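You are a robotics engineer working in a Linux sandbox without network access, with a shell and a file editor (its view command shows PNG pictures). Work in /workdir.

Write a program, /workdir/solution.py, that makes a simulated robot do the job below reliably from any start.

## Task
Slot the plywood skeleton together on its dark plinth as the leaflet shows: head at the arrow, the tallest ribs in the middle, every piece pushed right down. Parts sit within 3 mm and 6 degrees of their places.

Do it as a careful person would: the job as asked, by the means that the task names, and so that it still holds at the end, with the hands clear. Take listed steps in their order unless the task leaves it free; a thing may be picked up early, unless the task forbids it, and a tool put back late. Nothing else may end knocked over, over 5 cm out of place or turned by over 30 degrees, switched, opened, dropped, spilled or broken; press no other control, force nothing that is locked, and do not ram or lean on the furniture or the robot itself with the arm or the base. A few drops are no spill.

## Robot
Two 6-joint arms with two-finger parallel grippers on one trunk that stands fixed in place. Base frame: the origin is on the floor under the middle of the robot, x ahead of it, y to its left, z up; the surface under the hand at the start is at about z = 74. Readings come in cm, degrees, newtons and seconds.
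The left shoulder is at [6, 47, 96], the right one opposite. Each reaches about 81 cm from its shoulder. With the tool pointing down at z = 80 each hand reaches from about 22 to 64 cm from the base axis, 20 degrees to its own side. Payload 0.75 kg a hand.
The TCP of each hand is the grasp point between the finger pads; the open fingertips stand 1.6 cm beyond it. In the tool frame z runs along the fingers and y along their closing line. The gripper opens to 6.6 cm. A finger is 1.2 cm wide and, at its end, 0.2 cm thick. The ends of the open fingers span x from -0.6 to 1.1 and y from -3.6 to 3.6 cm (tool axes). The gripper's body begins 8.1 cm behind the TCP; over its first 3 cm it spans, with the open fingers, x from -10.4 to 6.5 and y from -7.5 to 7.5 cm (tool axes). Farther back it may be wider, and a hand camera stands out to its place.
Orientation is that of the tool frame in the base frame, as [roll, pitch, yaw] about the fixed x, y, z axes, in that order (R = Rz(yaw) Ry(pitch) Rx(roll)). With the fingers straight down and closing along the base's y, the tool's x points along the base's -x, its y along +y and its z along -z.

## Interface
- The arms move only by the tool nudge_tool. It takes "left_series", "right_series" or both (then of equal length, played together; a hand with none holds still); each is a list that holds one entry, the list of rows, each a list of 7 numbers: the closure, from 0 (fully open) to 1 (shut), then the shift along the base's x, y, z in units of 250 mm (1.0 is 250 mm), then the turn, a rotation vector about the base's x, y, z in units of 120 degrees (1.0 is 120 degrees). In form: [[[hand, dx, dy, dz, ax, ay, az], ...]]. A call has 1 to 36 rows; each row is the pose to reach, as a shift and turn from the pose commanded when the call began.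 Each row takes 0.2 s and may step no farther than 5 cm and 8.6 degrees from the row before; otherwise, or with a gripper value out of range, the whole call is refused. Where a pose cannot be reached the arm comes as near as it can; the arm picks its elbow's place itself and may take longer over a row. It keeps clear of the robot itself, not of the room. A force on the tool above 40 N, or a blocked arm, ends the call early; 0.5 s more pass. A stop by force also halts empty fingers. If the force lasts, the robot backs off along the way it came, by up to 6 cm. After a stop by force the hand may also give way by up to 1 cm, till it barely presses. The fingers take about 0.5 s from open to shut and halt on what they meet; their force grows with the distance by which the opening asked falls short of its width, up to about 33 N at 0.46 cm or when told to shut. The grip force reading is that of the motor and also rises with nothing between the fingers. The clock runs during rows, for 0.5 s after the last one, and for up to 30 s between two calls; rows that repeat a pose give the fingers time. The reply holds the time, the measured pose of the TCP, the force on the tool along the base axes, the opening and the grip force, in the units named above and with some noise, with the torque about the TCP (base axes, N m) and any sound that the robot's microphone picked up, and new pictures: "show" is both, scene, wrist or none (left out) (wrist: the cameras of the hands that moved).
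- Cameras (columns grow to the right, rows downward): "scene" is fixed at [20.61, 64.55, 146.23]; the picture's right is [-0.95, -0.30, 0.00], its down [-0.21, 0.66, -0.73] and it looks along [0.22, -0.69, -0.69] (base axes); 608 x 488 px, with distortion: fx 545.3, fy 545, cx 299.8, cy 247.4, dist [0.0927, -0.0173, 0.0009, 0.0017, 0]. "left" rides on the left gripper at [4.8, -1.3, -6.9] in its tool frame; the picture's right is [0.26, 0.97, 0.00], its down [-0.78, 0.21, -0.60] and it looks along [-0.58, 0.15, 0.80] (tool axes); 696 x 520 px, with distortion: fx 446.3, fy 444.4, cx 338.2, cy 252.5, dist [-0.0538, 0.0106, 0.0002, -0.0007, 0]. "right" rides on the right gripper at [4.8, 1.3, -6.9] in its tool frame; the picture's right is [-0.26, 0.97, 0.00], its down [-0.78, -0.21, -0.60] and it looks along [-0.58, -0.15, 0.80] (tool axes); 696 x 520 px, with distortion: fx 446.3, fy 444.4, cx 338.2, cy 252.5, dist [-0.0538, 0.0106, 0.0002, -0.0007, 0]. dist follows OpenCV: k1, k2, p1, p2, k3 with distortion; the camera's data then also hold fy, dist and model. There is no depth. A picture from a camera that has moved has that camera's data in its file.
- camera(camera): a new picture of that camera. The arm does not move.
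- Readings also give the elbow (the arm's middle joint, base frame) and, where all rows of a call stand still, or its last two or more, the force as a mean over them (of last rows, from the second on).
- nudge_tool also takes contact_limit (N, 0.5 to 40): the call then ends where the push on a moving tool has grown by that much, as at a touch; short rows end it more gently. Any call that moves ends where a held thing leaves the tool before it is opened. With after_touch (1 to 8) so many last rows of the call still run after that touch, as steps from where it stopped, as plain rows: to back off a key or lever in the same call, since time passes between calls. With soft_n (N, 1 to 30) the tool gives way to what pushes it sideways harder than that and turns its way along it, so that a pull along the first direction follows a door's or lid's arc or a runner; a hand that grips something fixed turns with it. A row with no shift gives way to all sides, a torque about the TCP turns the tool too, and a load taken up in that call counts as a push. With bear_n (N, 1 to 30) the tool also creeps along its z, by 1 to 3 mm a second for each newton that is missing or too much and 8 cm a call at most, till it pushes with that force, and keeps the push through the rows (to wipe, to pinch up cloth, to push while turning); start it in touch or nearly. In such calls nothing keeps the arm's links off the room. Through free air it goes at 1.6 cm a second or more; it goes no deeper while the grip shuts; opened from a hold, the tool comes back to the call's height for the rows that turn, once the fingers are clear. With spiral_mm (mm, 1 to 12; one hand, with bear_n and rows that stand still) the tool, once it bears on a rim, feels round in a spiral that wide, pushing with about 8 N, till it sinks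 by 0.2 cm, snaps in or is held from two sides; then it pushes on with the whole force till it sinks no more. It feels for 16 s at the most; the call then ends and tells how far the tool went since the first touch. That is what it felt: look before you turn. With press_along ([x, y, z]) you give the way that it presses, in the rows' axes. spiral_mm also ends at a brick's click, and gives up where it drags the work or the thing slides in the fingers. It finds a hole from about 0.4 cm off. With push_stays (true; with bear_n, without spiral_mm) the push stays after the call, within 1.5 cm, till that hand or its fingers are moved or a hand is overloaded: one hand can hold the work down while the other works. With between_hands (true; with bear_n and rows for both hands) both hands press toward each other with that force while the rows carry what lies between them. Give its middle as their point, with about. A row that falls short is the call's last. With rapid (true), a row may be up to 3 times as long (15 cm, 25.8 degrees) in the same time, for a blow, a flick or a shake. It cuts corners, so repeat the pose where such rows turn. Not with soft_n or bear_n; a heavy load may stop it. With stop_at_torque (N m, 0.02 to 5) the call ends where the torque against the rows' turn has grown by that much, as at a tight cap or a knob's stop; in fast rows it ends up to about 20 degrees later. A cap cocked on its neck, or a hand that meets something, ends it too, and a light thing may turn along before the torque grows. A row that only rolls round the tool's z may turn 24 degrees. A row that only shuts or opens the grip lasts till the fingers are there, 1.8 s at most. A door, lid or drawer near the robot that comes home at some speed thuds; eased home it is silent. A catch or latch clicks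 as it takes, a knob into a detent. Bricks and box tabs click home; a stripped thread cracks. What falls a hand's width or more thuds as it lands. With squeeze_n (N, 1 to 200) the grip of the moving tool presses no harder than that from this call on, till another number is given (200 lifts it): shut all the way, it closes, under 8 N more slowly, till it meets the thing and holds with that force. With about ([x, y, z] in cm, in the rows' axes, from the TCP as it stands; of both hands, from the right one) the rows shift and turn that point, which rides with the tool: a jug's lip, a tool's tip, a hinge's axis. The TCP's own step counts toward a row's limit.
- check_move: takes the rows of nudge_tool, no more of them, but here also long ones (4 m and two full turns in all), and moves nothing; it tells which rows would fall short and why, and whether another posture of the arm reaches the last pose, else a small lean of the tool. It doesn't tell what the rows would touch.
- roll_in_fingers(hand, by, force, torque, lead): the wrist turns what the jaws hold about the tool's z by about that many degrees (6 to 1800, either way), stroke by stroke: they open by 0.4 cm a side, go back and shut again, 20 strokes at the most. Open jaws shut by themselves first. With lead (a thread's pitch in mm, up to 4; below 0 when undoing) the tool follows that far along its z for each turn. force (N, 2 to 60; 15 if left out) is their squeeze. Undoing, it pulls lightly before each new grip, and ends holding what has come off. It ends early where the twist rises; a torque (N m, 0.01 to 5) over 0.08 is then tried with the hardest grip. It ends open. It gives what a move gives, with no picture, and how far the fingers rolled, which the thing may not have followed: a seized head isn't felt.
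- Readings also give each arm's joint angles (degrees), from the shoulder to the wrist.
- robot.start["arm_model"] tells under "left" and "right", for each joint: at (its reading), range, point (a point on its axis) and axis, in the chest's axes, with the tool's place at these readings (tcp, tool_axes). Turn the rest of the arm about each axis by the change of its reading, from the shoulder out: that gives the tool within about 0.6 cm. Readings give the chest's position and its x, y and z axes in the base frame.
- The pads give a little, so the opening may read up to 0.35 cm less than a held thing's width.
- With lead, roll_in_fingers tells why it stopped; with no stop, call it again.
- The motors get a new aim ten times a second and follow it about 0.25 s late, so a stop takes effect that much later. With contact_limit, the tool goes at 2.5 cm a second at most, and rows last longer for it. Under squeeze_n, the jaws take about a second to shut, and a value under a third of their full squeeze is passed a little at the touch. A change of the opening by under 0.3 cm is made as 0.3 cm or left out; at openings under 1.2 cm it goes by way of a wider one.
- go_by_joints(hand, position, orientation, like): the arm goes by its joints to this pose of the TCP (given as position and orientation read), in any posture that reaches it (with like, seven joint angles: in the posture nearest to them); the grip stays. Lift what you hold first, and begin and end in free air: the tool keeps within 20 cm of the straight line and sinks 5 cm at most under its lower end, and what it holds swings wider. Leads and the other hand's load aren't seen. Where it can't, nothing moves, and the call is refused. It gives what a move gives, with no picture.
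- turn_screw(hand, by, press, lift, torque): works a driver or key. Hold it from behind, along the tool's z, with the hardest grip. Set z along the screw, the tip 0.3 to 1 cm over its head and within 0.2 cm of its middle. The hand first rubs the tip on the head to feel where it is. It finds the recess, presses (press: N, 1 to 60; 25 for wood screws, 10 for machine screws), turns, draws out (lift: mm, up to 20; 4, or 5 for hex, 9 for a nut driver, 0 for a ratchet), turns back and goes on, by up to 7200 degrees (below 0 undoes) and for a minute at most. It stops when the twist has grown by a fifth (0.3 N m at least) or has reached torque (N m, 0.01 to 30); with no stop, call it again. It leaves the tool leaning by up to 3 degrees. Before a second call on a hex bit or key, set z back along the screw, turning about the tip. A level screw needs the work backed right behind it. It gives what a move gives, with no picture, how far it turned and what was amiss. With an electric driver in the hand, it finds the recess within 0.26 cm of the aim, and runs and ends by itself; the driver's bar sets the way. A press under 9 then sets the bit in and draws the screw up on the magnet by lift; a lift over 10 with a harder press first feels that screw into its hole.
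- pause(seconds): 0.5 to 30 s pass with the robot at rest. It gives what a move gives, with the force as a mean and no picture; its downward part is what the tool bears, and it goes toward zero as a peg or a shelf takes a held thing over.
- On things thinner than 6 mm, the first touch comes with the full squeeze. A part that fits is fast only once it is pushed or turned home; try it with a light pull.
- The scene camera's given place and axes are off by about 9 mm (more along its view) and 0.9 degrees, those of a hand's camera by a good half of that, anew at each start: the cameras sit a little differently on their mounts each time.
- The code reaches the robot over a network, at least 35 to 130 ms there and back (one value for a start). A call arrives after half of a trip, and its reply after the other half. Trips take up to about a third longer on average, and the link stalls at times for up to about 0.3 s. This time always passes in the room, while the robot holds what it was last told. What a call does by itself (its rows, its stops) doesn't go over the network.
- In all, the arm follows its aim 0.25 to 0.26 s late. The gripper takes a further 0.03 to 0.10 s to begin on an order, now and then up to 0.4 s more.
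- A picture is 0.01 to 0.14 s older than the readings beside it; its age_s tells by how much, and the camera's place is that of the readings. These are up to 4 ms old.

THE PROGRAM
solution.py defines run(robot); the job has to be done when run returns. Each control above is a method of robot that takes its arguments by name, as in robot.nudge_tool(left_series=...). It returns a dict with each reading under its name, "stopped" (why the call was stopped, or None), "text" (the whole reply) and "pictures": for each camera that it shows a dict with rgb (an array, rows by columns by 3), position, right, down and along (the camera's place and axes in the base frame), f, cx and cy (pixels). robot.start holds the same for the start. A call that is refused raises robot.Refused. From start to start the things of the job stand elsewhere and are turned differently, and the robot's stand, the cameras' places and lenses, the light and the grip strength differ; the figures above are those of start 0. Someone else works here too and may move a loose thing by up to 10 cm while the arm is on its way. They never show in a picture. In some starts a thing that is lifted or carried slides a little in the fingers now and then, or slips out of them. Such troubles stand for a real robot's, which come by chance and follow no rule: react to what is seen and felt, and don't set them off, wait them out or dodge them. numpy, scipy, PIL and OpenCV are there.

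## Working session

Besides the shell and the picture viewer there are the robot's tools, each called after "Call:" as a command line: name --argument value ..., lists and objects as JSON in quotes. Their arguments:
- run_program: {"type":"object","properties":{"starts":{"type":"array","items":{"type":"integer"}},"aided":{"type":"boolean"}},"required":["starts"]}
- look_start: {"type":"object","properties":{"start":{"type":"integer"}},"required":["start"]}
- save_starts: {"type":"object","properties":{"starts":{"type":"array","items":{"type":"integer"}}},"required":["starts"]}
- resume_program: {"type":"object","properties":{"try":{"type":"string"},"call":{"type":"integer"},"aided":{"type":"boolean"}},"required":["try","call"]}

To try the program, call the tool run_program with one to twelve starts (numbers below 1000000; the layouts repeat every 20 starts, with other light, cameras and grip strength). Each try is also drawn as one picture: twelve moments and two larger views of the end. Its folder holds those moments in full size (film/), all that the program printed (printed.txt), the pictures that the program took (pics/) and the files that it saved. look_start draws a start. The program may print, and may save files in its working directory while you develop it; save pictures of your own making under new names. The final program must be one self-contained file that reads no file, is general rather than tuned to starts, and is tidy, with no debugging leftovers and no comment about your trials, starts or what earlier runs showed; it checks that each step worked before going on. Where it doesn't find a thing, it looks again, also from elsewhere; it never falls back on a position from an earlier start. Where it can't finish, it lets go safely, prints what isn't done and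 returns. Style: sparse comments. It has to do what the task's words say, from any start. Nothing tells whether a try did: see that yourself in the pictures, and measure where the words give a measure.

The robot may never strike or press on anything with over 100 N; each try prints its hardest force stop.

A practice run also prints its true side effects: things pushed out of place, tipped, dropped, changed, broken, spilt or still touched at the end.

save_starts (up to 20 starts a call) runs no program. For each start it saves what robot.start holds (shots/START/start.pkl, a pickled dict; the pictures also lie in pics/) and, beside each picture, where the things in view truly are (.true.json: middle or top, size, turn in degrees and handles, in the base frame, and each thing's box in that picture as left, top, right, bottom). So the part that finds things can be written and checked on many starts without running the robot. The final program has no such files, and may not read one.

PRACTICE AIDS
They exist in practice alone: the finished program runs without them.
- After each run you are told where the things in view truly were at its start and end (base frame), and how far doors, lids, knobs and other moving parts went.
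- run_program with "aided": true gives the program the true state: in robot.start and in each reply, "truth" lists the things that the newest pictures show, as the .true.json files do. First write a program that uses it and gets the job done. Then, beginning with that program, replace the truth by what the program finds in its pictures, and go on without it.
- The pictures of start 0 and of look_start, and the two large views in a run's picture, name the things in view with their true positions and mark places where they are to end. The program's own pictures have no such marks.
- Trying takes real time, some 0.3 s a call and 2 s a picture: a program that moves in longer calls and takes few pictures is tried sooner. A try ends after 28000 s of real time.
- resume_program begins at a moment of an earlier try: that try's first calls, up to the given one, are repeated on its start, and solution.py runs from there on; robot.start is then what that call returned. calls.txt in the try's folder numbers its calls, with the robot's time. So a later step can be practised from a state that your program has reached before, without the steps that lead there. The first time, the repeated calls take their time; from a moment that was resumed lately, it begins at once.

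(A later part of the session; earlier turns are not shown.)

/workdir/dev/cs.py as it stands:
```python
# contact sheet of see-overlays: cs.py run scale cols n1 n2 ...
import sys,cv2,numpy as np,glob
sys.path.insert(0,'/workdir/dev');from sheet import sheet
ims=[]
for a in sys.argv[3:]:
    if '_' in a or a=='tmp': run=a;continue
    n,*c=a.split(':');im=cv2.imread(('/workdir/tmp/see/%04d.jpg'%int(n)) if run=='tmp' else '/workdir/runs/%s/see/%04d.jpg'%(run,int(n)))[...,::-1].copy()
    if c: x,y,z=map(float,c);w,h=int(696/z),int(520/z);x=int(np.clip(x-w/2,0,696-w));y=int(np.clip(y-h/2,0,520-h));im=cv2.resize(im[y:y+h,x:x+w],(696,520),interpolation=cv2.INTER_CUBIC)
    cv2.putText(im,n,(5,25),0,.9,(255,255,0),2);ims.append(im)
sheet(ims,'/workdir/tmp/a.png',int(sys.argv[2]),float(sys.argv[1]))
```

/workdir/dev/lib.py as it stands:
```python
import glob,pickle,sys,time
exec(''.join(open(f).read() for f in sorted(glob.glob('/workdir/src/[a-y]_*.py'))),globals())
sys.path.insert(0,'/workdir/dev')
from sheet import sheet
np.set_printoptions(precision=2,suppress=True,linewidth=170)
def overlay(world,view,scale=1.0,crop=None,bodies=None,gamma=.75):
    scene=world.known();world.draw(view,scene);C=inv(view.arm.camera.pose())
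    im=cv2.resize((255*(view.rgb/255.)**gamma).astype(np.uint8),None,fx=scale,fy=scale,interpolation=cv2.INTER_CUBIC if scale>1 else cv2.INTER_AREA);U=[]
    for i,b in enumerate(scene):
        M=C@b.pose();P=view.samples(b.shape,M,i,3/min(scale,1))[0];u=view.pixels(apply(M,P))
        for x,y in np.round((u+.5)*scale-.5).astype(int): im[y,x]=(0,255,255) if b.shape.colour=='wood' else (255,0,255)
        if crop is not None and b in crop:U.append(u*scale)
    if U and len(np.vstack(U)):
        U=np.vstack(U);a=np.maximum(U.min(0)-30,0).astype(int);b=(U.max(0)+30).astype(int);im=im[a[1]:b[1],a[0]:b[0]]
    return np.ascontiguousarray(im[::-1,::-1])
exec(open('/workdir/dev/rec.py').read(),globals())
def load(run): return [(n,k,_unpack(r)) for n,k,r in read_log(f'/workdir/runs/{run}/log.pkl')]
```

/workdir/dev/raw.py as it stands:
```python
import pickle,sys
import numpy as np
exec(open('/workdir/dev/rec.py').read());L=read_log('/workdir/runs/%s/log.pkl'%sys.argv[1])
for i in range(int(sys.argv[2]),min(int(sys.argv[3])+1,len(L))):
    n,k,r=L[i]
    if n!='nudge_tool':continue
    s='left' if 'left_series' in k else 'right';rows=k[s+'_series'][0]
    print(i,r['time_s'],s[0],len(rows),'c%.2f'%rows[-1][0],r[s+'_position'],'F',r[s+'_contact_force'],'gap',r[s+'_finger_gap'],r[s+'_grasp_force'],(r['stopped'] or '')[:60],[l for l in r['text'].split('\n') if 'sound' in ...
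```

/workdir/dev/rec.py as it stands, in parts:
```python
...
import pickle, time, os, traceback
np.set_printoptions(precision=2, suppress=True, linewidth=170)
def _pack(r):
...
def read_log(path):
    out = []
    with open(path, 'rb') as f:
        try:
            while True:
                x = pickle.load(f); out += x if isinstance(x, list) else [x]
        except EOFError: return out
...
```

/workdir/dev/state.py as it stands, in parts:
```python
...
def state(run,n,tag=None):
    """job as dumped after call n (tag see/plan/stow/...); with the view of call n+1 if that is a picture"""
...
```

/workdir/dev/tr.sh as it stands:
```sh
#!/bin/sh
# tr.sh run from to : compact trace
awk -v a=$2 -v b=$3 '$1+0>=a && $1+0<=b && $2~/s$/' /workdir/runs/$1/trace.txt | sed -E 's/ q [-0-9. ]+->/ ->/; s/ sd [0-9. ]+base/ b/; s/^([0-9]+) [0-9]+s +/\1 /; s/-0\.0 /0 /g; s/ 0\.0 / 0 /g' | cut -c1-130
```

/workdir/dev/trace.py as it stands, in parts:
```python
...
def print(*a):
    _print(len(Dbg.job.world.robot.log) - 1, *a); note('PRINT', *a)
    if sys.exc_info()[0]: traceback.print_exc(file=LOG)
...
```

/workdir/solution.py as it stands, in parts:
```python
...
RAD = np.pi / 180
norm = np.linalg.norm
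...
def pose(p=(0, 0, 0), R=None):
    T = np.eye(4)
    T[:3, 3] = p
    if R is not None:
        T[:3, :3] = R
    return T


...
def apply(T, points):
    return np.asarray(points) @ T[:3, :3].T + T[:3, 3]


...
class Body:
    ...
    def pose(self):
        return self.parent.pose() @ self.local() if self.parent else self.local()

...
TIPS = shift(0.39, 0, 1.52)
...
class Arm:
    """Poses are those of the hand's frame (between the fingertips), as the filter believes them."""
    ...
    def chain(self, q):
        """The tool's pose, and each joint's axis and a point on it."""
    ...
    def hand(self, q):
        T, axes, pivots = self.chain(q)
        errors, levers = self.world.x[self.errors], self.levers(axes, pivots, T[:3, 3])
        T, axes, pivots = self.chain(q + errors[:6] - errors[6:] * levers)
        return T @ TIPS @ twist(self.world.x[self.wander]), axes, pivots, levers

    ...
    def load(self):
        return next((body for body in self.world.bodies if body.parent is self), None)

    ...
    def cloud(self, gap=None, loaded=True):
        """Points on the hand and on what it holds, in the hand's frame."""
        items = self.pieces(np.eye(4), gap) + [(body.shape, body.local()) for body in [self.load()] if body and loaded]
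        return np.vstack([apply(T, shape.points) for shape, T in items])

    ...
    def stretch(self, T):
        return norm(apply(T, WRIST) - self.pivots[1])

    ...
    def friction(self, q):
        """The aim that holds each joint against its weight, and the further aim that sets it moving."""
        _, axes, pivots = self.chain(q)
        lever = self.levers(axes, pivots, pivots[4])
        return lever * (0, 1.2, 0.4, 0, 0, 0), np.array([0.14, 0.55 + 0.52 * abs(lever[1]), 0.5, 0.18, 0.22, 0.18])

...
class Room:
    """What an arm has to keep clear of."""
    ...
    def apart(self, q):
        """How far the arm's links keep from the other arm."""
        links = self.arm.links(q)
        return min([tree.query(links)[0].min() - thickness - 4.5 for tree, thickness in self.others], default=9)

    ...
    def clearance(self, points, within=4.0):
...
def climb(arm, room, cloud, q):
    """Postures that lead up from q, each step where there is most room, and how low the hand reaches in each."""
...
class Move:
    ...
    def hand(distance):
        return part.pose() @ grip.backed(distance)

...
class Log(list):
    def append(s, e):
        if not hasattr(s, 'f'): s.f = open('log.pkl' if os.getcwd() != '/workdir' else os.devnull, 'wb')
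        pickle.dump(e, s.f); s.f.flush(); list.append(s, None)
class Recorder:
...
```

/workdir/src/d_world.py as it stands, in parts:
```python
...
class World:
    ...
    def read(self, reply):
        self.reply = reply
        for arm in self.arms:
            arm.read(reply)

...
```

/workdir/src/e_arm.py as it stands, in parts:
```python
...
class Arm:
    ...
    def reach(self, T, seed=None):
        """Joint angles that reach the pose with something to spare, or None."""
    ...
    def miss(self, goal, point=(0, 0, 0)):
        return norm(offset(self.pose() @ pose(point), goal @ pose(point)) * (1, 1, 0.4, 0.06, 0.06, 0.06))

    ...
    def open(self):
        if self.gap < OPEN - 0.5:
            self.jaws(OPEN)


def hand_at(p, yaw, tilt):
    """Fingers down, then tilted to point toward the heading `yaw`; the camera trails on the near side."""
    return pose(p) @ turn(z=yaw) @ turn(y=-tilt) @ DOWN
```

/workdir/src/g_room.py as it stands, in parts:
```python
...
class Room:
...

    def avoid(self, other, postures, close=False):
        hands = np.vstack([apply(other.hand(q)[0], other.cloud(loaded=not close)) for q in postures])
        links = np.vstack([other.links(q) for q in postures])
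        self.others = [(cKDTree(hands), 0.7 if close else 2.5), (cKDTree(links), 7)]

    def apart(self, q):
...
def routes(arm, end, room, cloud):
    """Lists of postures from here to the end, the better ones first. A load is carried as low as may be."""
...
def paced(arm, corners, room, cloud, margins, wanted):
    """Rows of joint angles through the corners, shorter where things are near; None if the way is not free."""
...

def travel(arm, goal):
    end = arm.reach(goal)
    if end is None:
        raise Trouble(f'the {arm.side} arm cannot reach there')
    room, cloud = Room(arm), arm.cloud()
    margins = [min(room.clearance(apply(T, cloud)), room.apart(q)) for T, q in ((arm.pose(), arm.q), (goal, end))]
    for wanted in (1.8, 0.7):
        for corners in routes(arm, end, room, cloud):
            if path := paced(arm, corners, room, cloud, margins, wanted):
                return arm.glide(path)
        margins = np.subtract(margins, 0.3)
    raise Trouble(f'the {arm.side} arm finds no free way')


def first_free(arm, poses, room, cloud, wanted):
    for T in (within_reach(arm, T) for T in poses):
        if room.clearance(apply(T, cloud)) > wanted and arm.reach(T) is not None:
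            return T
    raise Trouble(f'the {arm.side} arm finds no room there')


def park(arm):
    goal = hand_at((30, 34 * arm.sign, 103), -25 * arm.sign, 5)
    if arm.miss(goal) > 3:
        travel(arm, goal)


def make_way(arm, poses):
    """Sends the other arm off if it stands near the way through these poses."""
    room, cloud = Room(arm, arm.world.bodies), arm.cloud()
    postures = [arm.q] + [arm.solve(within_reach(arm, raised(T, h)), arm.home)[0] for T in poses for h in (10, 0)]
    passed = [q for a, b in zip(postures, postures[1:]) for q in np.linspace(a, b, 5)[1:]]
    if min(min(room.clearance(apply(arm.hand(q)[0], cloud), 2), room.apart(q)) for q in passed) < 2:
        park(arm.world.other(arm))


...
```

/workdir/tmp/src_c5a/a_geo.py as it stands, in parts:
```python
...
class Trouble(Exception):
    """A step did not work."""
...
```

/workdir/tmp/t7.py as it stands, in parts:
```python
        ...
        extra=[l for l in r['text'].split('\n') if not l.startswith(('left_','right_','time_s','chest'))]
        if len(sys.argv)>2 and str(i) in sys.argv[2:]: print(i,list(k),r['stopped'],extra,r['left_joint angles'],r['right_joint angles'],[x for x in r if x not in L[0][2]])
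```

```bash
cd /workdir; grep -E "^(47[0-9]|50[4-9]|51[0-5]) " runs/023_start21/trace.txt | cut -c1-150; python dev/raw.py 023_start21 496 526; python - <<'EOF'
exec(open('dev/rec.py').read().replace("np.set_print","import numpy as np,cv2;np.set_print"))
L=read_log('runs/023_start21/log.pkl')
for i in (504,508,511,513,515): print(i,L[i][2]['right_joint angles'],L[i][2]['text'][:200].split('\n')[0])
EOF
python dev/cs.py 0.6 3 023_start21 498 502 507 510 517 523
```

```text
473 843s  see r 9-9
478 852s  gap 4.90 -0.8 0.0 -0.4 |-0.0 0.2 -0.0
478 852s PUT plinth -13.4 0.0
479 857s   mv18 lag -1.3 -4.4 -2.9 q -0.2 -0.3 0.8 -0.1 0.3 -0.2 -> -1.5 -4.3 36.0 |-0.7 0.5 0.1
479 857s  vantage yaw -89 dip 28 dist 22
504 889s   mv4 lag -0.3 1.3 -0.5 q 0.0 0.5 -0.8 0.2 0.4 -0.2 -> -0.4 5.0 28.4 |13.1 0.1 -0.5
504 889s  vantage yaw -29 dip 28 dist 22
506 897s  see r -8------------9 err 1.2 3.5 34.0 |16.6 -0.4 -1.1 sunk 0.7 sd 0.5 0.6 0.4 base 43.62 -8.66 -86.7
507 897s  see l 989-99999989--8 err 1.7 3.7 33.9 |16.5 -0.4 -0.9 sunk 0.1 sd 0.3 0.3 0.2 base 43.62 -8.74 -86.8
508 900s   mv6 lag -1.9 1.1 -22.5 q 0.0 -7.0 18.4 0.4 -9.9 -0.5 -> -6.5 -6.0 48.4 |2.8 -1.8 -0.3
509 900s  see r -X------------8 err -6.5 -6.1 48.3 |2.8 -1.8 -0.3 sunk 0.1 sd 0.8 0.8 0.7 base 43.62 -8.74 -86.8
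510 900s  see l 988-98999998--8 err -9.1 -9.7 45.2 |2.4 -1.8 -0.3 sunk 0.0 sd 0.6 0.5 0.3 base 43.65 -8.73 -86.8
511 904s   mv3 lag -0.8 -1.0 -2.7 q 0.1 -0.4 1.2 -0.3 -0.5 0.3 -> -10.7 -13.4 39.6 |1.3 -1.6 -0.3
512 906s   mv3 lag 2.5 -0.0 1.3 q -0.2 -3.8 7.6 -0.0 -4.1 -0.2 -> -6.1 -11.4 42.4 |1.9 -1.7 -0.5
513 907s   mv2 lag 0.4 1.8 11.4 q 0.1 -2.1 2.1 -0.1 -1.4 0.4 -> -9.2 -10.7 53.4 |2.7 -2.5 -0.5
514 909s   mv3 lag -1.0 0.8 -5.4 q 0.1 -1.2 3.4 0.1 -1.9 0.2 -> -9.7 -10.5 31.2 |1.1 -0.9 -0.3
515 910s   mv2 lag -4.0 -3.8 -19.1 q 0.1 -4.3 12.1 -0.1 -5.8 -0.4 -> -12.9 -14.6 19.9 |-0.2 -0.1 -0.1
496 878.4 r 2 c1.00 [42.4, 3.99, 85.12] F [-9.7, -11.0, -3.6] gap 4.99 2.8  []
497 880.5 r 7 c1.00 [42.32, 4.08, 84.24] F [2.7, 3.2, 3.8] gap 4.99 2.2  []
499 882.7 r 4 c1.00 [42.29, 4.04, 84.12] F [16.9, 21.5, -2.9] gap 4.99 2.3  []
501 885.2 r 5 c1.00 [42.29, 4.01, 83.68] F [-14.1, -16.6, 2.8] gap 4.99 2.1  []
503 887.2 r 2 c1.00 [42.25, 4.03, 83.68] F [1.6, 3.4, -0.3] gap 4.93 19.8  []
504 889.0 r 5 c1.00 [42.27, 4.16, 85.52] F [-0.1, 0.3, -7.5] gap 4.93 19.4  []
505 896.7 l 32 c0.00 [31.31, 9.62, 90.43] F [0.8, -2.4, 5.7] gap 6.56 0.1  []
508 900.5 r 8 c1.00 [41.86, 3.35, 87.96] F [12.4, 16.5, -2.7] gap 4.93 20.4  []
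511 903.7 r 4 c1.00 [41.72, 2.98, 87.42] F [-0.1, 0.7, -7.1] gap 4.93 19.6  []
512 905.5 r 5 c1.00 [42.15, 3.22, 87.7] F [0.9, 2.7, 3.9] gap 4.93 19.3  []
513 907.0 r 4 c1.00 [41.8, 3.24, 88.79] F [-4.0, -7.2, -3.9] gap 4.93 19.7  []
514 908.8 r 5 c1.00 [41.78, 3.31, 86.59] F [-4.7, -5.0, 1.9] gap 4.93 19.7  []
515 910.3 r 4 c1.00 [41.48, 2.87, 85.47] F [8.8, 12.8, 5.3] gap 4.93 19.6  []
516 912.5 r 7 c1.00 [41.48, 2.79, 85.62] F [5.8, 8.7, -4.3] gap 4.93 19.4  []
518 914.7 r 4 c1.00 [41.84, 2.78, 86.57] F [2.4, 3.7, -2.2] gap 4.93 19.4  []
519 916.5 r 5 c1.00 [41.65, 2.46, 85.77] F [-0.3, -1.5, -4.1] gap 4.93 19.9  []
520 918.0 r 4 c1.00 [41.76, 2.7, 85.62] F [12.4, 15.5, -2.0] gap 4.93 19.9  []
521 919.3 r 2 c1.00 [41.61, 2.62, 85.89] F [-3.0, -3.3, 2.2] gap 4.99 3.0  []
522 923.4 r 16 c1.00 [41.6, 2.63, 84.54] F [-2.1, -2.1, -5.8] gap 4.8 1.2  []
524 925.5 r 2 c1.00 [41.42, 2.32, 84.51] F [-8.1, -9.3, 2.1] gap 3.81 0.1  []
525 926.8 r 5 c1.00 [41.48, 2.35, 84.3] F [5.6, 6.7, 1.3] gap 0.0 16.8 stopped in row 1 (right hand): the held thing left the tool; []
526 927.9 r 2 c1.00 [41.59, 2.53, 84.76] F [6.0, 8.5, -3.5] gap 0.0 16.8  []
504 [50.6, 53.7, 0.0, 45.3, 14.0, 66.1, -47.8] time_s: 889.0
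508 [54.1, 63.1, 0.0, 20.2, 1.4, 89.3, -39.2] time_s: 900.5
511 [54.1, 61.9, 0.0, 23.5, 0.9, 88.1, -39.2] time_s: 903.7
513 [54.2, 60.5, 0.0, 23.8, 1.1, 87.6, -39.1] time_s: 907.0
515 [54.2, 65.8, 0.0, 19.5, 1.1, 90.5, -39.1] time_s: 910.3
```

View /workdir/tmp/a.png

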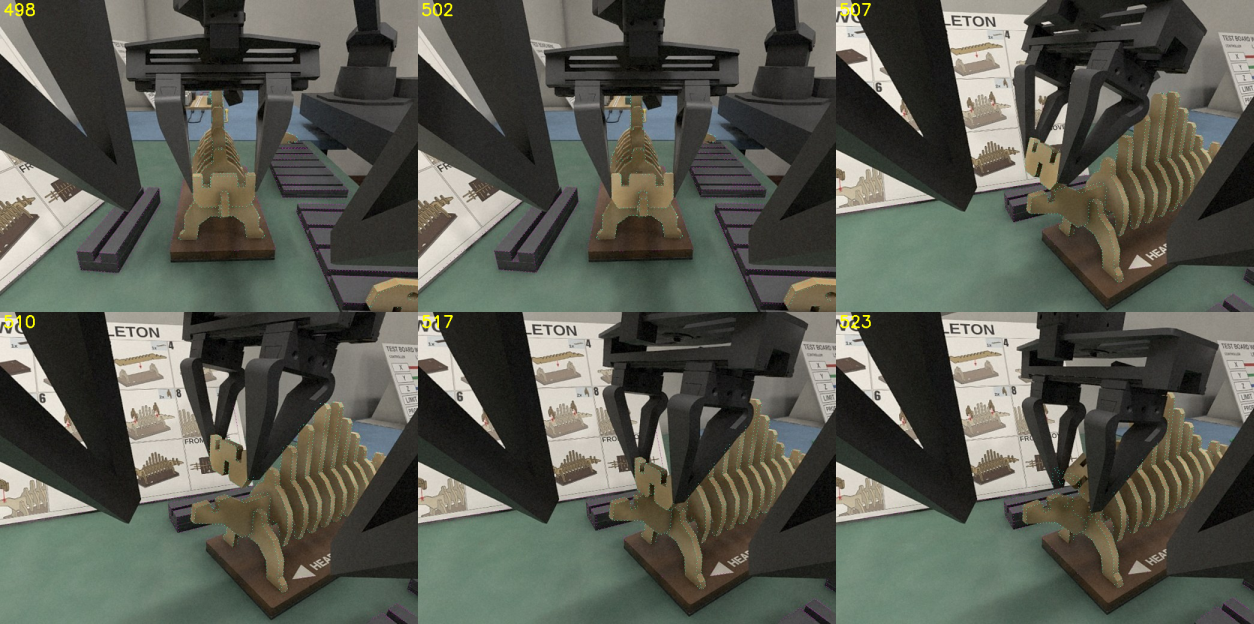

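```bash
cd /workdir; dev/tr.sh 023_start20 535 634 | cut -c1-110; echo; dev/tr.sh 023_start16 615 653 | cut -c1-110
```

```text
535 mv16 lag -0.3 0.5 -0.4 -> -0.3 0.5 38.4 |-0.2 -0.3 -0.0
535 vantage yaw 12 dip 28 dist 27
538 see l 98-9-8-9-8-9--8 err -3.2 2.4 35.6 |-0.1 -0.2 0.2 sunk 0.4 b 47.27 -6.27 -96.5
539 see r 98-89988-8-9--8 err -3.1 2.1 35.2 |0.1 -0.3 0.4 sunk 0.2 b 47.24 -6.23 -96.3
540 mv1 lag 0.1 0.4 0.1 -> 0.1 0.4 28.6 |-0.2 -0.2 -0.1
541 see l 98-8-8-9-9-9--8 err 0.1 0.4 28.9 |-0.3 -0.2 -0.2 sunk 0.2 b 47.25 -6.22 -96.3
542 see r 98-89989-8-9--8 err 0.4 0.2 29.1 |-0.1 -0.2 -0.1 sunk 0.2 b 47.24 -6.22 -96.3
543 mv4 lag -1.1 -0.4 -0.2 -> -1.0 -0.6 16.8 |-0.2 0.1 -0.0
544 see r 98-89989-7-9--8 err -0.9 0 16.4 |0.1 -0.2 0 sunk 0.1 b 47.23 -6.20 -96.2
545 mv1 lag -0.8 -0.2 -0.6 -> -0.8 -0.3 15.4 |0.2 0.2 0.2
546 mv1 lag -0.2 -0.5 -0.4 -> -0.1 -0.6 15.7 |0.1 -0.1 0.1
548 mv5 lag -0.2 0.6 0.6 -> -0.2 0.6 8.1 |0.2 0.1 0.2
549 see r 98-99989-7-9--8 err 1.0 0.5 7.3 |0.4 0 0.2 sunk -0.6 b 47.30 -6.19 -96.2
550 mv2 lag 0.3 0.2 -0.7 -> 0.3 0.2 4.8 |-0.1 -0.2 -0.0
551 see r 98-99999-8-9--9 err 0.2 0.3 5.3 |-0.5 0.2 0.1 sunk -0.7 b 47.31 -6.20 -96.1
552 mv1 lag 0.7 -0.6 0.9 -> 0.8 -0.5 4.4 |-0.1 0 0.3
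553 see r 98-88989-8-9--9 err 0.4 -0.1 4.3 |-0.2 -0.1 0.2 sunk -0.9 b 47.31 -6.21 -96.2
554 mv2 lag 0.8 -0.5 0.1 -> 0.9 -0.4 1.6 |0.1 -0.2 -0.1
555 see r 98-88999-8-9--9 err 0.4 -0.2 1.7 |0.2 -0.3 -0.2 sunk -1.0 b 47.31 -6.21 -96.2
558 see r 97-89988-8-9--9 err 0 0 0 |0.3 0 -0.1 sunk -0.7 b 47.35 -6.19 -96.0
558 PICK skull half L w0.6(-1.3,2.0)t10 c0.7
562 see l 78
568 gap 0.49 -1.0 0 -0.6 |0.0 -0.3 0.0
568 PUT plinth -13.4 -1.4
569 mv22 lag 0.5 -0.1 2.2 -> 0.1 0.7 41.1 |0.9 0.1 0.4
569 vantage yaw 53 dip 28 dist 27
571 see l 99-9-8-8-8-9--88 err 0.2 -0.9 39.7 |0.6 0.3 0.7 sunk 0.3 b 47.33 -6.23 -96.3
572 see r 98-99999-9-9--99 err 0.2 -0.6 39.2 |0.5 0 0.7 sunk -0.1 b 47.33 -6.24 -96.1
573 mv2 lag -1.1 1.2 -2.1 -> -1.1 -1.2 26.2 |-0.3 0.6 0.1
574 see l 99-9-9-9-9-9--97 err -0.7 -1.5 26.5 |-0.4 0.6 0.1 sunk 0.2 b 47.34 -6.24 -96.2
575 see r 97-99999-9-9--99 err -0.8 -1.2 26.4 |-0.5 0.5 0 sunk 0.1 b 47.32 -6.24 -96.2
576 mv1 lag 0.5 -0.7 -1.1 -> 0.6 0.6 26.9 |0.1 0 0.0
577 mv1 lag -0.8 -0.3 2.3 -> 0.4 -0.7 30.4 |0.1 -0.2 -0.0
578 mv1 lag -0.1 -0.1 0.5 -> 0.1 -0.1 28.5 |0 -0.1 -0.1
579 mv3 lag 1.4 -0.6 0.8 -> 0.5 1.5 17.9 |0.2 -0.2 0.1
580 see r 97-99999-9-9--99 err 0.2 1.0 17.9 |0.4 -0.3 -0.1 sunk 0.2 b 47.31 -6.27 -96.1
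581 mv1 lag 0.5 0.1 -0.5 -> -0.2 0.5 15.5 |0.0 0 -0.2
583 mv5 lag 1.9 -0.4 2.1 -> 0.2 1.9 9.7 |0.3 -0.3 -0.1
584 see r 97-99999-9-9--98 err 0.8 1.8 10.7 |0.2 -0.7 -0.2 sunk 0.9 b 47.30 -6.28 -96.2
585 mv3 lag 2.7 0.8 1.5 -> -1.1 2.5 7.1 |0.4 -0.2 -0.3
586 see r 97-99999-9-9--99 err -0.2 1.9 10.7 |0.5 -6.9 -0.2 sunk 0.8 b 47.27 -6.28 -96.4
588 mv4 lag -0.1 0.9 -2.6 -> -0.9 2.1 26.3 |0.3 -6.8 -0.6
588 vantage yaw 93 dip 28 dist 27
590 see l 99-9---9-8-9--X7 err -0.4 4.0 31.3 |0.7 -7.2 -0.4 sunk 1.3 b 47.24 -6.29 -96.3
591 see r 98-99989-9-8--89 err -0.4 4.0 31.4 |0.7 -7.3 -0.4 sunk 1.1 b 47.26 -6.26 -96.3
592 mv3 lag 1.6 0.4 -0.3 -> -0.7 1.6 28.2 |0 -0.3 -0.1
593 see l 98-----9-8-8--X8 err -0.8 0.8 27.9 |0 -0.3 -0.1 sunk 1.1 b 47.28 -6.27 -96.3
594 see r 97-99999-9-9--89 err -0.9 1.0 27.5 |0 -0.3 -0.1 sunk 0.8 b 47.27 -6.28 -96.3
595 mv1 lag -0.1 -0.2 0.3 -> 0.2 -0.1 28.3 |0.1 0 -0.2
596 mv3 lag 0.8 -0.9 1.2 -> 0.8 0.9 18.3 |0.0 -0.2 -0.1
597 see r 98-99999-8-8--88 err 1.7 0.5 16.8 |0.1 -0.8 0.2 sunk -0.5 b 47.29 -6.27 -96.3
598 mv1 lag -0.2 0 -0.3 -> 0 -0.1 15.7 |-0.4 -0.1 0.2
600 mv5 lag 1.6 -0.9 1.7 -> 0.7 1.8 9.3 |0.2 -0.3 0.1
601 see r 98-99999-8-9--89 err 1.2 2.3 10.4 |0 -0.8 0 sunk 0.2 b 47.27 -6.30 -96.3
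602 mv3 lag 1.4 -0.3 2.5 -> 0.1 1.4 8.1 |0.1 -0.3 0.1
603 see r 99-99999-8-8--98 err 2.9 2.3 11.1 |0.4 -5.0 0.1 sunk 0.7 b 47.25 -6.30 -96.3
605 mv4 lag -0.2 0.2 -0.7 -> 2.3 1.5 28.3 |0.3 -5.0 0.0
606 mv2 lag 0 0.1 0 -> -0.3 0 28.5 |0 -0.2 -0.1
607 see l -8---9-9-8-9---7 err -2.9 -1.3 28.1 |-0.3 -0.2 -0.5 sunk 0.7 b 47.27 -6.30 -96.3
608 see r 98-99999-9-9--89 err -3.2 -1.2 27.6 |-0.3 0.4 -0.3 sunk 0.6 b 47.27 -6.29 -96.3
609 mv1 lag -0.8 0.7 -0.3 -> -0.6 -0.8 27.6 |-0.3 0.4 0.1
610 mv1 lag -0.8 -0.6 -0.7 -> 0.7 -0.7 27.3 |-0.3 0.1 0.1
611 mv1 lag -0.2 -0.5 -0.1 -> 0.5 -0.1 27.9 |-0.2 0 0.2
612 mv3 lag 1.4 -2.0 3.9 -> 1.8 1.6 21.0 |0.4 -0.5 -0.3
613 see r 97-99999-8-8--99 err 0.7 1.2 20.6 |0.4 0.8 -0.3 sunk 0.2 b 47.25 -6.32 -96.3
614 mv1 lag 1.5 -0.3 1.5 -> 0.1 -0.3 17.5 |0.6 -0.1 0.0
615 mv1 lag 0.7 -0.5 0.3 -> 0.4 -1.3 16.3 |0.0 -0.1 0.0
616 mv1 lag 1.7 -0.4 -0.7 -> 0.3 -0.2 15.3 |0.1 0 0.0
618 mv5 lag 2.2 -1.4 5.7 -> 1.2 0.4 13.4 |0.7 -0.6 0.0
619 see r 99-99999-8-9--98 err 1.6 -0.1 13.4 |0.6 -1.4 0.1 sunk 0.3 b 47.28 -6.32 -96.2
620 mv4 lag 0.4 -0.2 2.5 -> 0.2 0.5 8.1 |0.1 -0.3 0.0
621 see r 98-99999-9-9--8- err -1.0 0.4 8.1 |0.1 -0.4 0 sunk 0.5 b 47.26 -6.36 -96.2
622 mv3 lag 1.1 -0.9 1.7 -> 0.8 1.2 5.2 |0.4 0 -0.3
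623 see r 98-89999-8-8--7- err -0.2 0.4 5.2 |0.4 0 -0.2 sunk 0.5 b 47.28 -6.38 -96.2
624 mv2 lag -0.2 -0.5 2.1 -> 0.5 -0.2 3.7 |-0.1 -0.2 -0.0
625 see r 98-89999-8-9--8- err 0.2 0 3.6 |-0.1 -0.2 0.1 sunk 0.4 b 47.27 -6.36 -96.3
628 see r 98-99899-9-9--9- err 0 0 0 |0.1 0.5 0.1 sunk -0.1 b 47.25 -6.25 -96.4
629 vantage yaw 13 dip 28 dist 15
631 see r 98-9---8-8-9--9X err 0 0 0 |0.1 0.7 -0.1 sunk 0 b 47.19 -6.16 -96.1
631 vantage yaw 53 dip 42 dist 15
633 see r -8-9-----9-9--9X err 0 0 0 |0.2 0.7 -0.1 sunk 0.2 b 47.19 -6.21 -96.2
633 PRINT Trouble: the skull half does not sit in its place.
633 STOW
633 STOCK

615 mv3 lag 0.6 -0.1 0.5 -> 0 0.7 4.1 |0.2 -0.1 0.1
616 see r 98-99878-9-7--88 err -0.4 0.9 4.1 |0.5 0 0.3 sunk 0.2 b 43.05 -3.99 -99.3
617 mv2 lag 0 -0.1 0.1 -> 0.1 0 1.6 |-0.1 0 -0.1
618 see r 97-99959-9-7--88 err -0.2 0.3 1.4 |-0.3 0 -0.5 sunk 0.2 b 43.08 -3.95 -99.3
621 see r 96-XXXXX-X-X--X8 err -1.8 -0.2 0.1 |-3.5 -3.8 -1.0 sunk 0.4 b 43.03 -3.90 -99.1
621 PICK skull half R w0.6(-1.3,2.0)t0 c0.3
623 see r 68
630 gap 0.49 0 0.0 0 |0.0 -0.1 0.0
630 PUT rack 1.2 10.8
631 mv11 lag -3.1 -0.6 5.3 -> -3.1 1.9 29.2 |9.9 0.1 -0.0
631 vantage yaw -85 dip 28 dist 27
634 see r 88 err -2.9 1.5 28.5 |9.7 0.3 0.1 b 27.97 -14.86 -3.7
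635 see l 99 err -2.5 1.5 28.1 |9.6 0 0 b 28.01 -14.84 -3.7
636 mv2 lag -0.7 0 0.2 -> -0.8 2.7 13.6 |10.0 0.3 -0.1
637 see r 88 err 0 3.9 13.7 |10.2 0.4 0 b 27.97 -14.89 -3.7
638 see l 98 err 0.2 3.8 13.8 |10.2 0.4 -0.1 b 27.98 -14.88 -3.7
639 mv1 lag 0.1 0.1 -0.6 -> 0.1 2.9 12.4 |10.1 -0.1 0.3
640 mv5 lag -0.4 3.7 3.2 -> -0.7 -0.2 7.8 |10.6 0.1 0.1
641 see l 99 err -1.0 -0.1 8.4 |9.7 -0.4 0.8 b 27.95 -14.95 -3.7
642 mv6 lag 2.8 1.1 3.9 -> 2.5 0.3 3.5 |0 -0.6 -0.1
643 see l 99 err 2.8 0.7 3.1 |1.4 0 -0.9 b 27.96 -14.96 -3.7
644 mv3 lag 4.0 1.0 4.8 -> 4.1 1.2 2.0 |0.2 -0.7 -0.3
647 see l 99 err 3.8 0.9 0.3 |0.0 0.2 -0.7 b 27.96 -14.96 -3.7
648 vantage yaw -65 dip 58 dist 15
650 see l 99 err 3.9 0.5 0.3 |-0.1 0 -0.3 b 27.99 -14.96 -3.7
650 vantage yaw -105 dip 58 dist 15
652 see l 99 err 4.0 0.3 0 |-0.2 0.1 -0.4 b 28.01 -14.95 -3.7
652 PRINT Trouble: the skull half does not sit in its place.
652 STOW
652 STOCK
```

```bash
cd /workdir; grep -A14 -m1 "finds no free" runs/023_start19/trace.txt | cut -c1-120; dev/tr.sh 023_start19 495 503 | head -14; grep -A14 -m1 "out of reach" runs/023_start17/trace.txt | grep -v '^  File' | cut -c1-120; dev/tr.sh 023_start17 432 450 | cut -c1-110; dev/tr.sh 023_start16 308 321 | cut -c1-110;  python dev/raw.py 023_start16 312 321
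```

```text
503 863s PRINT Trouble: the right arm finds no free way.
Traceback (most recent call last):
  File "solution.py", line 1804, in work
    self.build()
    ~~~~~~~~~~^^
  File "solution.py", line 1784, in build
    pick(move)
    ~~~~^^^^^^
  File "solution.py", line 1918, in <lambda>
    if name is None: old = globals()[cls]; globals()[cls] = lambda *a, **k: f(old, *a, **k)
                                                                            ~^^^^^^^^^^^^^^
  File "solution.py", line 1943, in _
    Dbg.move = None; note('PICK', show(m)); old(m, *a); note(' gap %.2f' % m.arm.gap, E6(untwist(m.part.local() @ m.grip
                                            ~~~^^^^^^^
  File "solution.py", line 1498, in pick
495 mv5 lag 0 -0.2 -2.4 -> 0 -0.2 5.1 |-0.3 0.3 0.1
496 see l 999----8-9-9--9 err 0.4 -0.2 5.0 |-1.0 0.5 -0.4 sunk -0.2 b 41.50 -5.91 -82.5
497 mv2 lag -0.1 0.4 -1.3 -> -0.1 0.4 3.2 |-0.2 0.4 -0.1
498 see l 999-9--8-9-9--9 err 0.5 0 3.2 |0.5 0.1 0 sunk -0.1 b 41.51 -5.89 -82.6
499 mv1 lag 0.4 0 -1.2 -> 0.3 -0.1 1.6 |0.3 0.1 -0.1
500 see l 999-8--8-9-9--9 err 0.8 -0.2 0.9 |-0.3 0.2 -0.1 sunk -0.3 b 41.49 -5.92 -82.6
503 see l 979--9-9-9-9--9 err 0.4 -0.1 -0.3 |0.3 -0.2 0.3 sunk -0.4 b 41.44 -5.92 -82.6
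503 PICK skull half L w0.6(-1.3,2.0)t10 c0.6
503 PRINT Trouble: the right arm finds no free way.
503 STOW
503 STOCK
503 PRINT Trouble: the right arm finds no free way.
503 STOW
503 STOCK
448 786s PRINT Trouble: the right arm was stopped: out of reach.
Traceback (most recent call last):
432 gap 0.47 -1.2 0 0.9 |0.0 -0.1 0.0
432 PUT rack 0 10.8
434 mv14 lag 2.6 -0.8 0.5 -> 2.5 -3.4 24.6 |-10.0 0.1 0.1
434 vantage yaw 5 dip 42 dist 33
437 see l 89-9 err 1.7 -1.0 17.4 |-9.3 0.3 -0.3 b 27.26 -11.68 -1.8
438 see r X978 err 1.7 -1.0 17.0 |-9.3 0.5 -0.1 b 27.24 -11.70 -1.8
439 mv1 lag 0.2 0.6 -0.3 -> 0.1 -2.1 13.3 |-9.9 0.1 -0.1
440 see l 99-9 err 0.4 -2.5 14.1 |-10.0 0.1 -0.2 b 27.24 -11.70 -1.8
441 see r X879 err 0.4 -2.4 14.4 |-10.1 0.1 0 b 27.24 -11.71 -1.8
442 mv5 lag -1.6 -2.4 3.8 -> -1.5 1.2 8.4 |-10.7 -0.1 0.0
443 see r X969 err -1.7 0.5 7.9 |-11.7 -0.8 0.2 b 27.25 -11.71 -1.8
444 mv6 lag -1.5 -2.6 8.9 -> -1.3 -2.2 8.3 |-0.7 -0.1 -0.0
445 see r X979 err -0.8 1.7 8.6 |4.8 -0.3 2.1 b 27.24 -11.72 -1.8
447 mv1 lag -1.0 0.9 0.5 -> -2.8 3.7 14.0 |5.3 0 2.0
447 vantage yaw 125 dip 28 dist 27
448 PRINT Trouble: the right arm was stopped: out of reach.
448 STOW
449 PUT rack 0 12.6
450 mv17 lag -2.7 -0.9 -2.1 -> -2.7 -3.3 21.7 |-9.7 -0.3 -0.1
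450 vantage yaw 95 dip 28 dist 27
308 mv6 lag 0.2 0.5 1.9 -> 0.3 0.6 3.0 |0.2 -0.2 0.3
309 see l 989888999 err 0.2 0 2.9 |0.0 0.3 0.1 b 43.08 -3.92 -99.1
310 mv2 lag 0.3 0.8 2.8 -> 0.2 1.1 -0.2 |0.4 0 -0.0
313 see l 989988999 err 0 0.0 0.1 |-0.3 -0.2 0 b 43.08 -3.94 -99.0
313 PICK short rib L w1.4(0.0,7.3)t25 c0.5
315 see l 99---9
320 PRINT Trouble: the left arm was stopped: stopped in row 8 (left hand): the held thing left the tool; the c
320 STOW
321 PRINT Trouble while putting back: the short rib slipped out of the fingers.
321 STOCK
312 561.5 r 7 c0.70 [42.34, -9.78, 89.77] F [0.2, 0.6, -7.8] gap 1.94 0.0  []
314 567.2 l 20 c0.00 [27.89, 17.8, 87.58] F [0.8, -0.7, 6.1] gap 6.6 0.0  []
316 569.0 l 2 c0.60 [27.86, 17.84, 87.49] F [1.2, -0.5, -3.1] gap 2.7 0.1  []
317 570.5 l 4 c0.60 [27.77, 17.73, 86.22] F [1.3, -1.2, 6.2] gap 2.7 0.0  []
318 572.7 l 6 c0.60 [27.91, 17.88, 83.68] F [3.3, 0.2, 5.1] gap 2.7 0.1  []
319 573.8 l 2 c1.00 [27.9, 17.93, 83.6] F [0.2, 0.2, -0.6] gap 1.26 25.0  []
320 576.5 l 8 c1.00 [27.66, 17.81, 86.76] F [2.0, -1.2, 2.6] gap 0.0 20.0 stopped in row 8 (left hand): the held thing left the tool;  []
321 577.6 l 2 c1.00 [27.64, 17.8, 86.79] F [1.1, -2.3, -4.1] gap 0.0 19.6  []
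```

```bash
cd /workdir; python dev/raw.py 023_start20 611 628; python dev/cs.py 0.6 3 023_start20 613:348:200:3 619:348:200:3 621:348:200:3 625:348:200:3 628:348:200:2 023_start16 621
```

```text
611 1011.1 l 1 c1.00 [47.55, 9.26, 87.72] F [6.9, -6.9, -2.3] gap 0.49 30.2  []
612 1012.7 l 4 c1.00 [47.69, 9.13, 87.01] F [10.5, -10.1, 3.6] gap 0.49 30.3  []
614 1014.7 l 2 c1.00 [47.52, 9.23, 86.67] F [20.6, -19.7, -0.3] gap 0.49 30.3  []
615 1015.6 l 1 c1.00 [47.44, 9.21, 86.55] F [-18.1, 15.7, -2.3] gap 0.49 30.0  []
616 1016.6 l 1 c1.00 [47.54, 9.21, 86.45] F [6.2, -4.6, -4.5] gap 0.49 29.9  []
617 1017.8 l 2 c1.00 [47.57, 9.16, 86.51] F [-12.0, 10.2, -3.9] gap 0.58 3.2  []
618 1019.7 l 6 c1.00 [47.57, 9.13, 86.24] F [16.8, -16.0, 0.1] gap 0.58 3.1  []
620 1022.8 l 5 c1.00 [47.65, 9.23, 85.75] F [-15.8, 15.4, 0.2] gap 0.59 3.2  []
622 1026.3 l 4 c1.00 [47.7, 9.03, 85.47] F [-18.4, 18.9, -0.1] gap 0.59 3.5  []
624 1028.6 l 3 c1.00 [47.64, 8.97, 85.32] F [-18.8, 17.1, 0.8] gap 0.59 3.0  []
626 1030.7 l 2 c0.81 [47.73, 8.9, 85.21] F [4.0, -4.7, -1.6] gap 1.3 0.0  []
627 1032.9 l 7 c0.81 [46.93, 9.68, 88.35] F [17.5, -16.8, -2.0] gap 1.3 0.0  []
```

View /workdir/tmp/a.png

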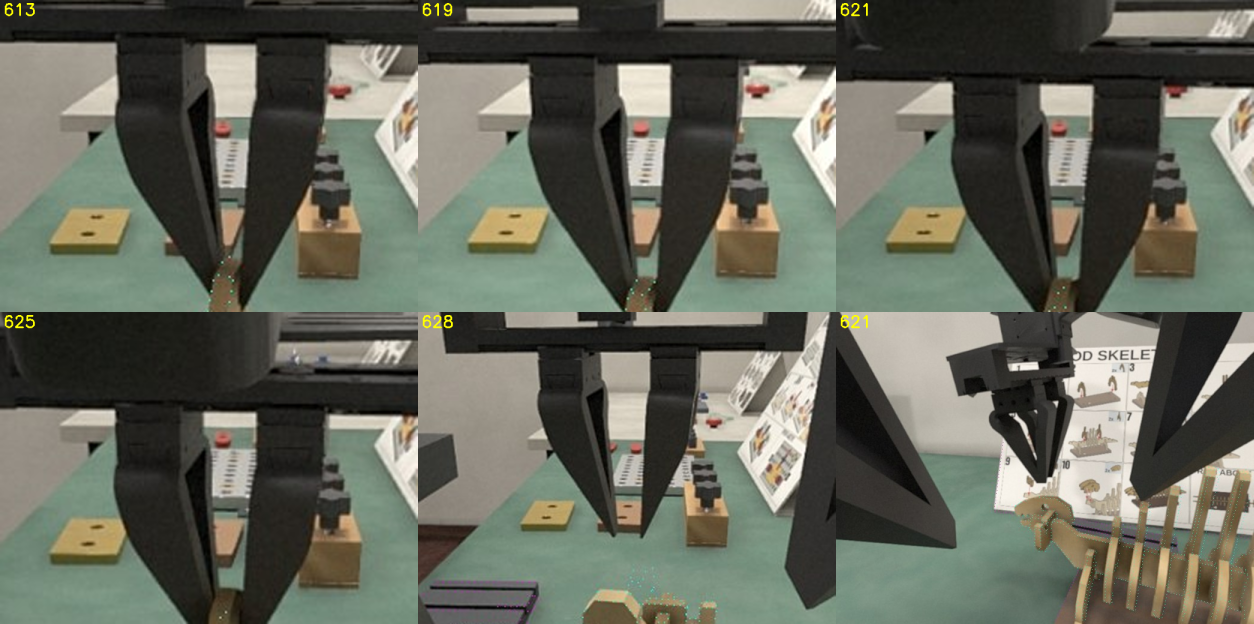

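```bash
cd /workdir; python dev/cs.py 0.6 3 023_start20 613:348:300:3 619:348:300:3 625:348:300:3 591:348:300:3 572:348:300:3 023_start16 621:420:330:2.2
```

```text
(no output)
```

View /workdir/tmp/a.png

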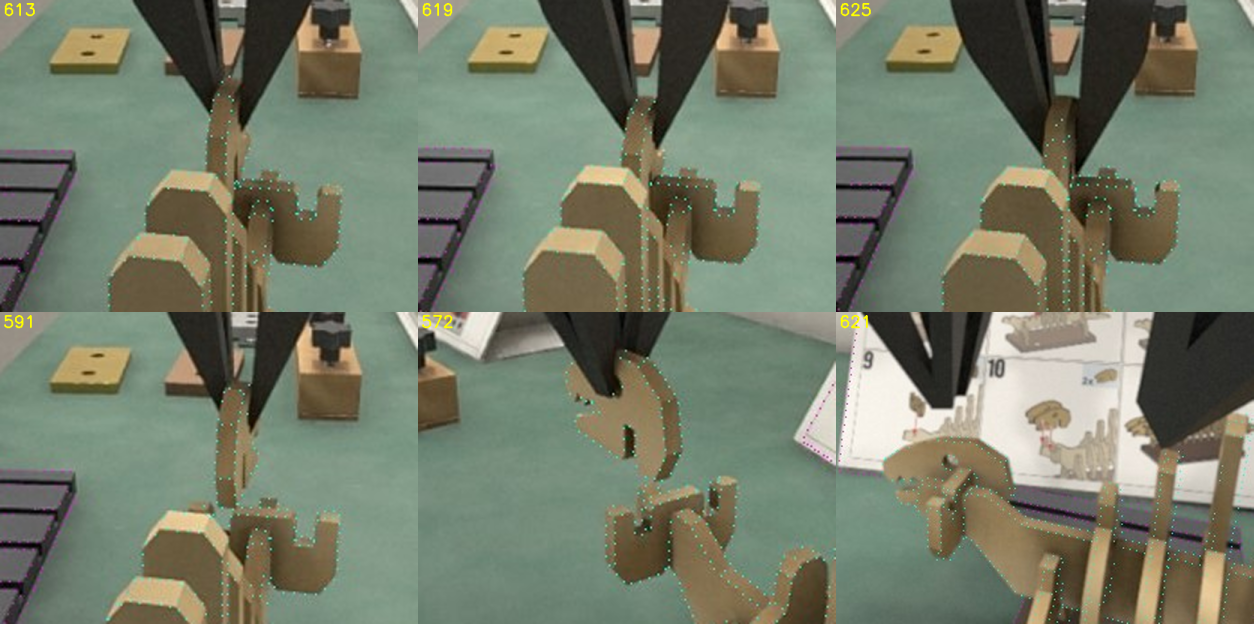

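```bash
cd /workdir; mkdir -p tmp/gl; cat > dev/glides.py <<'EOF'
# replays a run's own solution.py and saves every glide
import sys,os,pickle
run_=sys.argv[1]
src=open(f'/workdir/runs/{run_}/solution.py').read().split('\nARMSTATE')[0]
exec(src)
G=[]
_g=Arm.glide;_p=Arm.play
def play(arm,aims,**k):
    e=dict(side=arm.side,q0=arm.q.copy(),aim0=arm.aim.copy(),aims=np.array(aims),n=len(arm.world.robot.log),load=arm.load() and arm.load().name,lag=arm.lag.copy(),t0=arm.world.reply['time_s'],fr=arm.friction(aims[-1]),**getattr(arm,'ctx',{}))
    arm.ctx={}
    try:_p(arm,aims,**k)
    finally:
        e.update(q1=arm.q.copy(),t1=arm.world.reply['time_s'],force=arm.force);T,axes,piv=arm.chain(arm.q);e['J']=np.cross(axes,(T@TIPS)[:3,3]-piv).T*RAD;e['stretch']=norm(piv[4]-piv[1]);G.append(e)
def glide(arm,path,free=True):
    f=sys._getframe(1);names=[]
    while f and len(names)<5:names.append(f.f_code.co_name);f=f.f_back
    arm.ctx=dict(path=np.array(path),free=free,by=names);_g(arm,path,free)
Arm.play=play;Arm.glide=glide
r=Recorder(None,f'/workdir/runs/{run_}/log.pkl')
try: run(r)
except SystemExit as e: print(e)
pickle.dump(G,open(f'/workdir/tmp/gl/{run_}.pkl','wb'));print(run_,len(G))
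EOF
export OMP_NUM_THREADS=1 OPENBLAS_NUM_THREADS=1; (for s in 16 17 18 19; do python dev/glides.py 023_start$s; done > tmp/o1.txt 2>&1 &); (for s in 20 21 23; do python dev/glides.py 023_start$s; done > tmp/o2.txt 2>&1 &) ; 
cat > tmp/d6.py <<'EOF'
exec(open('dev/state.py').read())
for run,n in (('023_start19',503),('023_start21',526)):
    job,_=state(run,n,'stow');w=job.world;arm=w.arms[1];room,cloud=Room(arm),arm.cloud()
    print(arm.pose()[:3,3],w.arms[0].pose()[:3,3],'clear',room.clearance(apply(arm.pose(),cloud)),'apart',room.apart(arm.q),'alone',Room(arm,alone=True).clearance(apply(arm.pose(),cloud)),arm.q,arm.stretch(arm.pose()))
    ps,b=climb(arm,room,cloud,arm.q)
    for q in ps: print(arm.hand(q)[0][:3,3],'%.2f %.2f %.2f'%(room.clearance(apply(arm.hand(q)[0],cloud)),Room(arm,alone=True).clearance(apply(arm.hand(q)[0],cloud)),room.apart(q)))
    for a in (np.linspace(ps[0],ps[1],6),np.linspace(ps[1],ps[2],6)): print([round(room.clearance(apply(arm.hand(q)[0],cloud)),2) for q in a])
EOF
python tmp/d6.py
```

```text
[39.39  7.14 85.13] [26.91  9.14 95.34] clear 0.9940008077241415 apart 3.4393609592812897 alone 0.9940008077241415 [ 53.36  52.91  46.    17.17  63.02 -48.74] 57.82142489570829
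[39.39  7.14 85.13] 0.99 0.99 3.44
[39.55  6.44 87.63] 1.68 2.77 3.43
[39.64  5.66 90.13] 0.62 4.00 3.90
[39.64  4.8  92.63] 0.46 4.00 4.86
[39.55  3.85 95.13] -0.49 4.00 6.28
[39.37  2.8  97.63] -0.78 4.00 7.25
[ 39.08   1.66 100.13] 0.23 4.00 8.61
[np.float64(0.99), np.float64(1.51), np.float64(2.03), np.float64(2.41), np.float64(2.03), np.float64(1.68)]
[np.float64(1.68), np.float64(1.35), np.float64(1.08), np.float64(0.85), np.float64(0.7), np.float64(0.62)]
[41.87  2.96 83.68] [31.87 10.08 88.49] clear 0.7025960644803194 apart 3.2239506403592184 alone 0.7025960644803194 [ 53.95  68.28  15.75   1.04  92.87 -39.88] 60.531791766524016
[41.87  2.96 83.68] 0.70 0.70 3.22
[40.35  0.07 86.18] -0.22 2.43 4.91
[40.43 -0.71 88.68] 0.70 3.15 6.53
[40.42 -1.58 91.18] -0.30 4.00 8.24
[40.33 -2.55 93.68] 0.87 4.00 10.01
[40.14 -3.61 96.18] 2.54 4.00 11.81
[39.45 -4.44 98.68] 3.87 4.00 13.40
[np.float64(0.7), np.float64(1.24), np.float64(1.73), np.float64(1.38), np.float64(0.65), np.float64(-0.22)]
[np.float64(-0.22), np.float64(-0.23), np.float64(-0.13), np.float64(0.07), np.float64(0.36), np.float64(0.7)]
```

```bash
cd /workdir; python - <<'EOF'
def sub(path, a, b, n=1):
    s=open(path).read(); assert s.count(a)>=1, (path,a); open(path,'w').write(s.replace(a,b,n))
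sub('src/g_room.py','''    def avoid(self, other, postures, close=False):
        hands = np.vstack([apply(other.hand(q)[0], other.cloud(loaded=not close)) for q in postures])
        links = np.vstack([other.links(q) for q in postures])
        self.others = [(cKDTree(hands), 0.7 if close else 2.5), (cKDTree(links), 7)]
''','''    def avoid(self, other, postures, thickness=2.5, cloud=None):
        cloud = other.cloud() if cloud is None else cloud
        hands = np.vstack([apply(other.hand(q)[0], cloud) for q in postures])
        links = np.vstack([other.links(q) for q in postures])
        self.others = [(cKDTree(hands), thickness), (cKDTree(links), 4.5 + thickness)]
''')
s=open('src/g_room.py').read()
a=s.index('def travel'); b=s.index('def first_free')
s=s[:a]+'''def free_way(arm, goal, thickness=2.5):
    end, other = arm.reach(goal), arm.world.other(arm)
    if end is None:
        raise Trouble(f'the {arm.side} arm cannot reach there')
    room, cloud = Room(arm, alone=True), arm.cloud()
    room.avoid(other, [other.q], thickness)
    margins = [min(room.clearance(apply(T, cloud)), room.apart(q)) for T, q in ((arm.pose(), arm.q), (goal, end))]
    for wanted, give in ((1.8, 0), (0.7, 0.3)):
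        for corners in routes(arm, end, room, cloud):
            if path := paced(arm, corners, room, cloud, np.subtract(margins, give), wanted):
                return path


def travel(arm, goal):
    if not (path := free_way(arm, goal) or free_way(arm, goal, 1.3)):
        raise Trouble(f'the {arm.side} arm finds no free way')
    arm.glide(path)


'''+s[b:]
a=s.index('def park'); b=s.index('def make_way')
s=s[:a]+'''def park(arm):
    """Sends the arm off to the side; the other one goes first if it bars the way."""
    def rest(mover):
        return hand_at((30, 34 * mover.sign, 103), -25 * mover.sign, 5)

    for mover in (arm, arm.world.other(arm)):
        if min(arm.miss(rest(arm)), mover.miss(rest(mover))) > 3 and (path := free_way(mover, rest(mover))):
            mover.glide(path)
    if arm.miss(rest(arm)) > 3:
        travel(arm, rest(arm))


'''+s[b:]
open('src/g_room.py','w').write(s)
EOF
sleep 420; cat tmp/o1.txt tmp/o2.txt | cut -c1-100 | grep -v Trouble
```

```text
The skeleton is complete.
023_start16 489
The skeleton is complete.
023_start17 503
The skeleton is complete.
023_start18 426
Not done: the skull half is not in its place; the skull half is not in its place.
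023_start20 625
Not done: the neck crosspiece is not in its place; the skull half is not in its place; the skull hal
023_start21 370
The skeleton is complete.
023_start23 446
```

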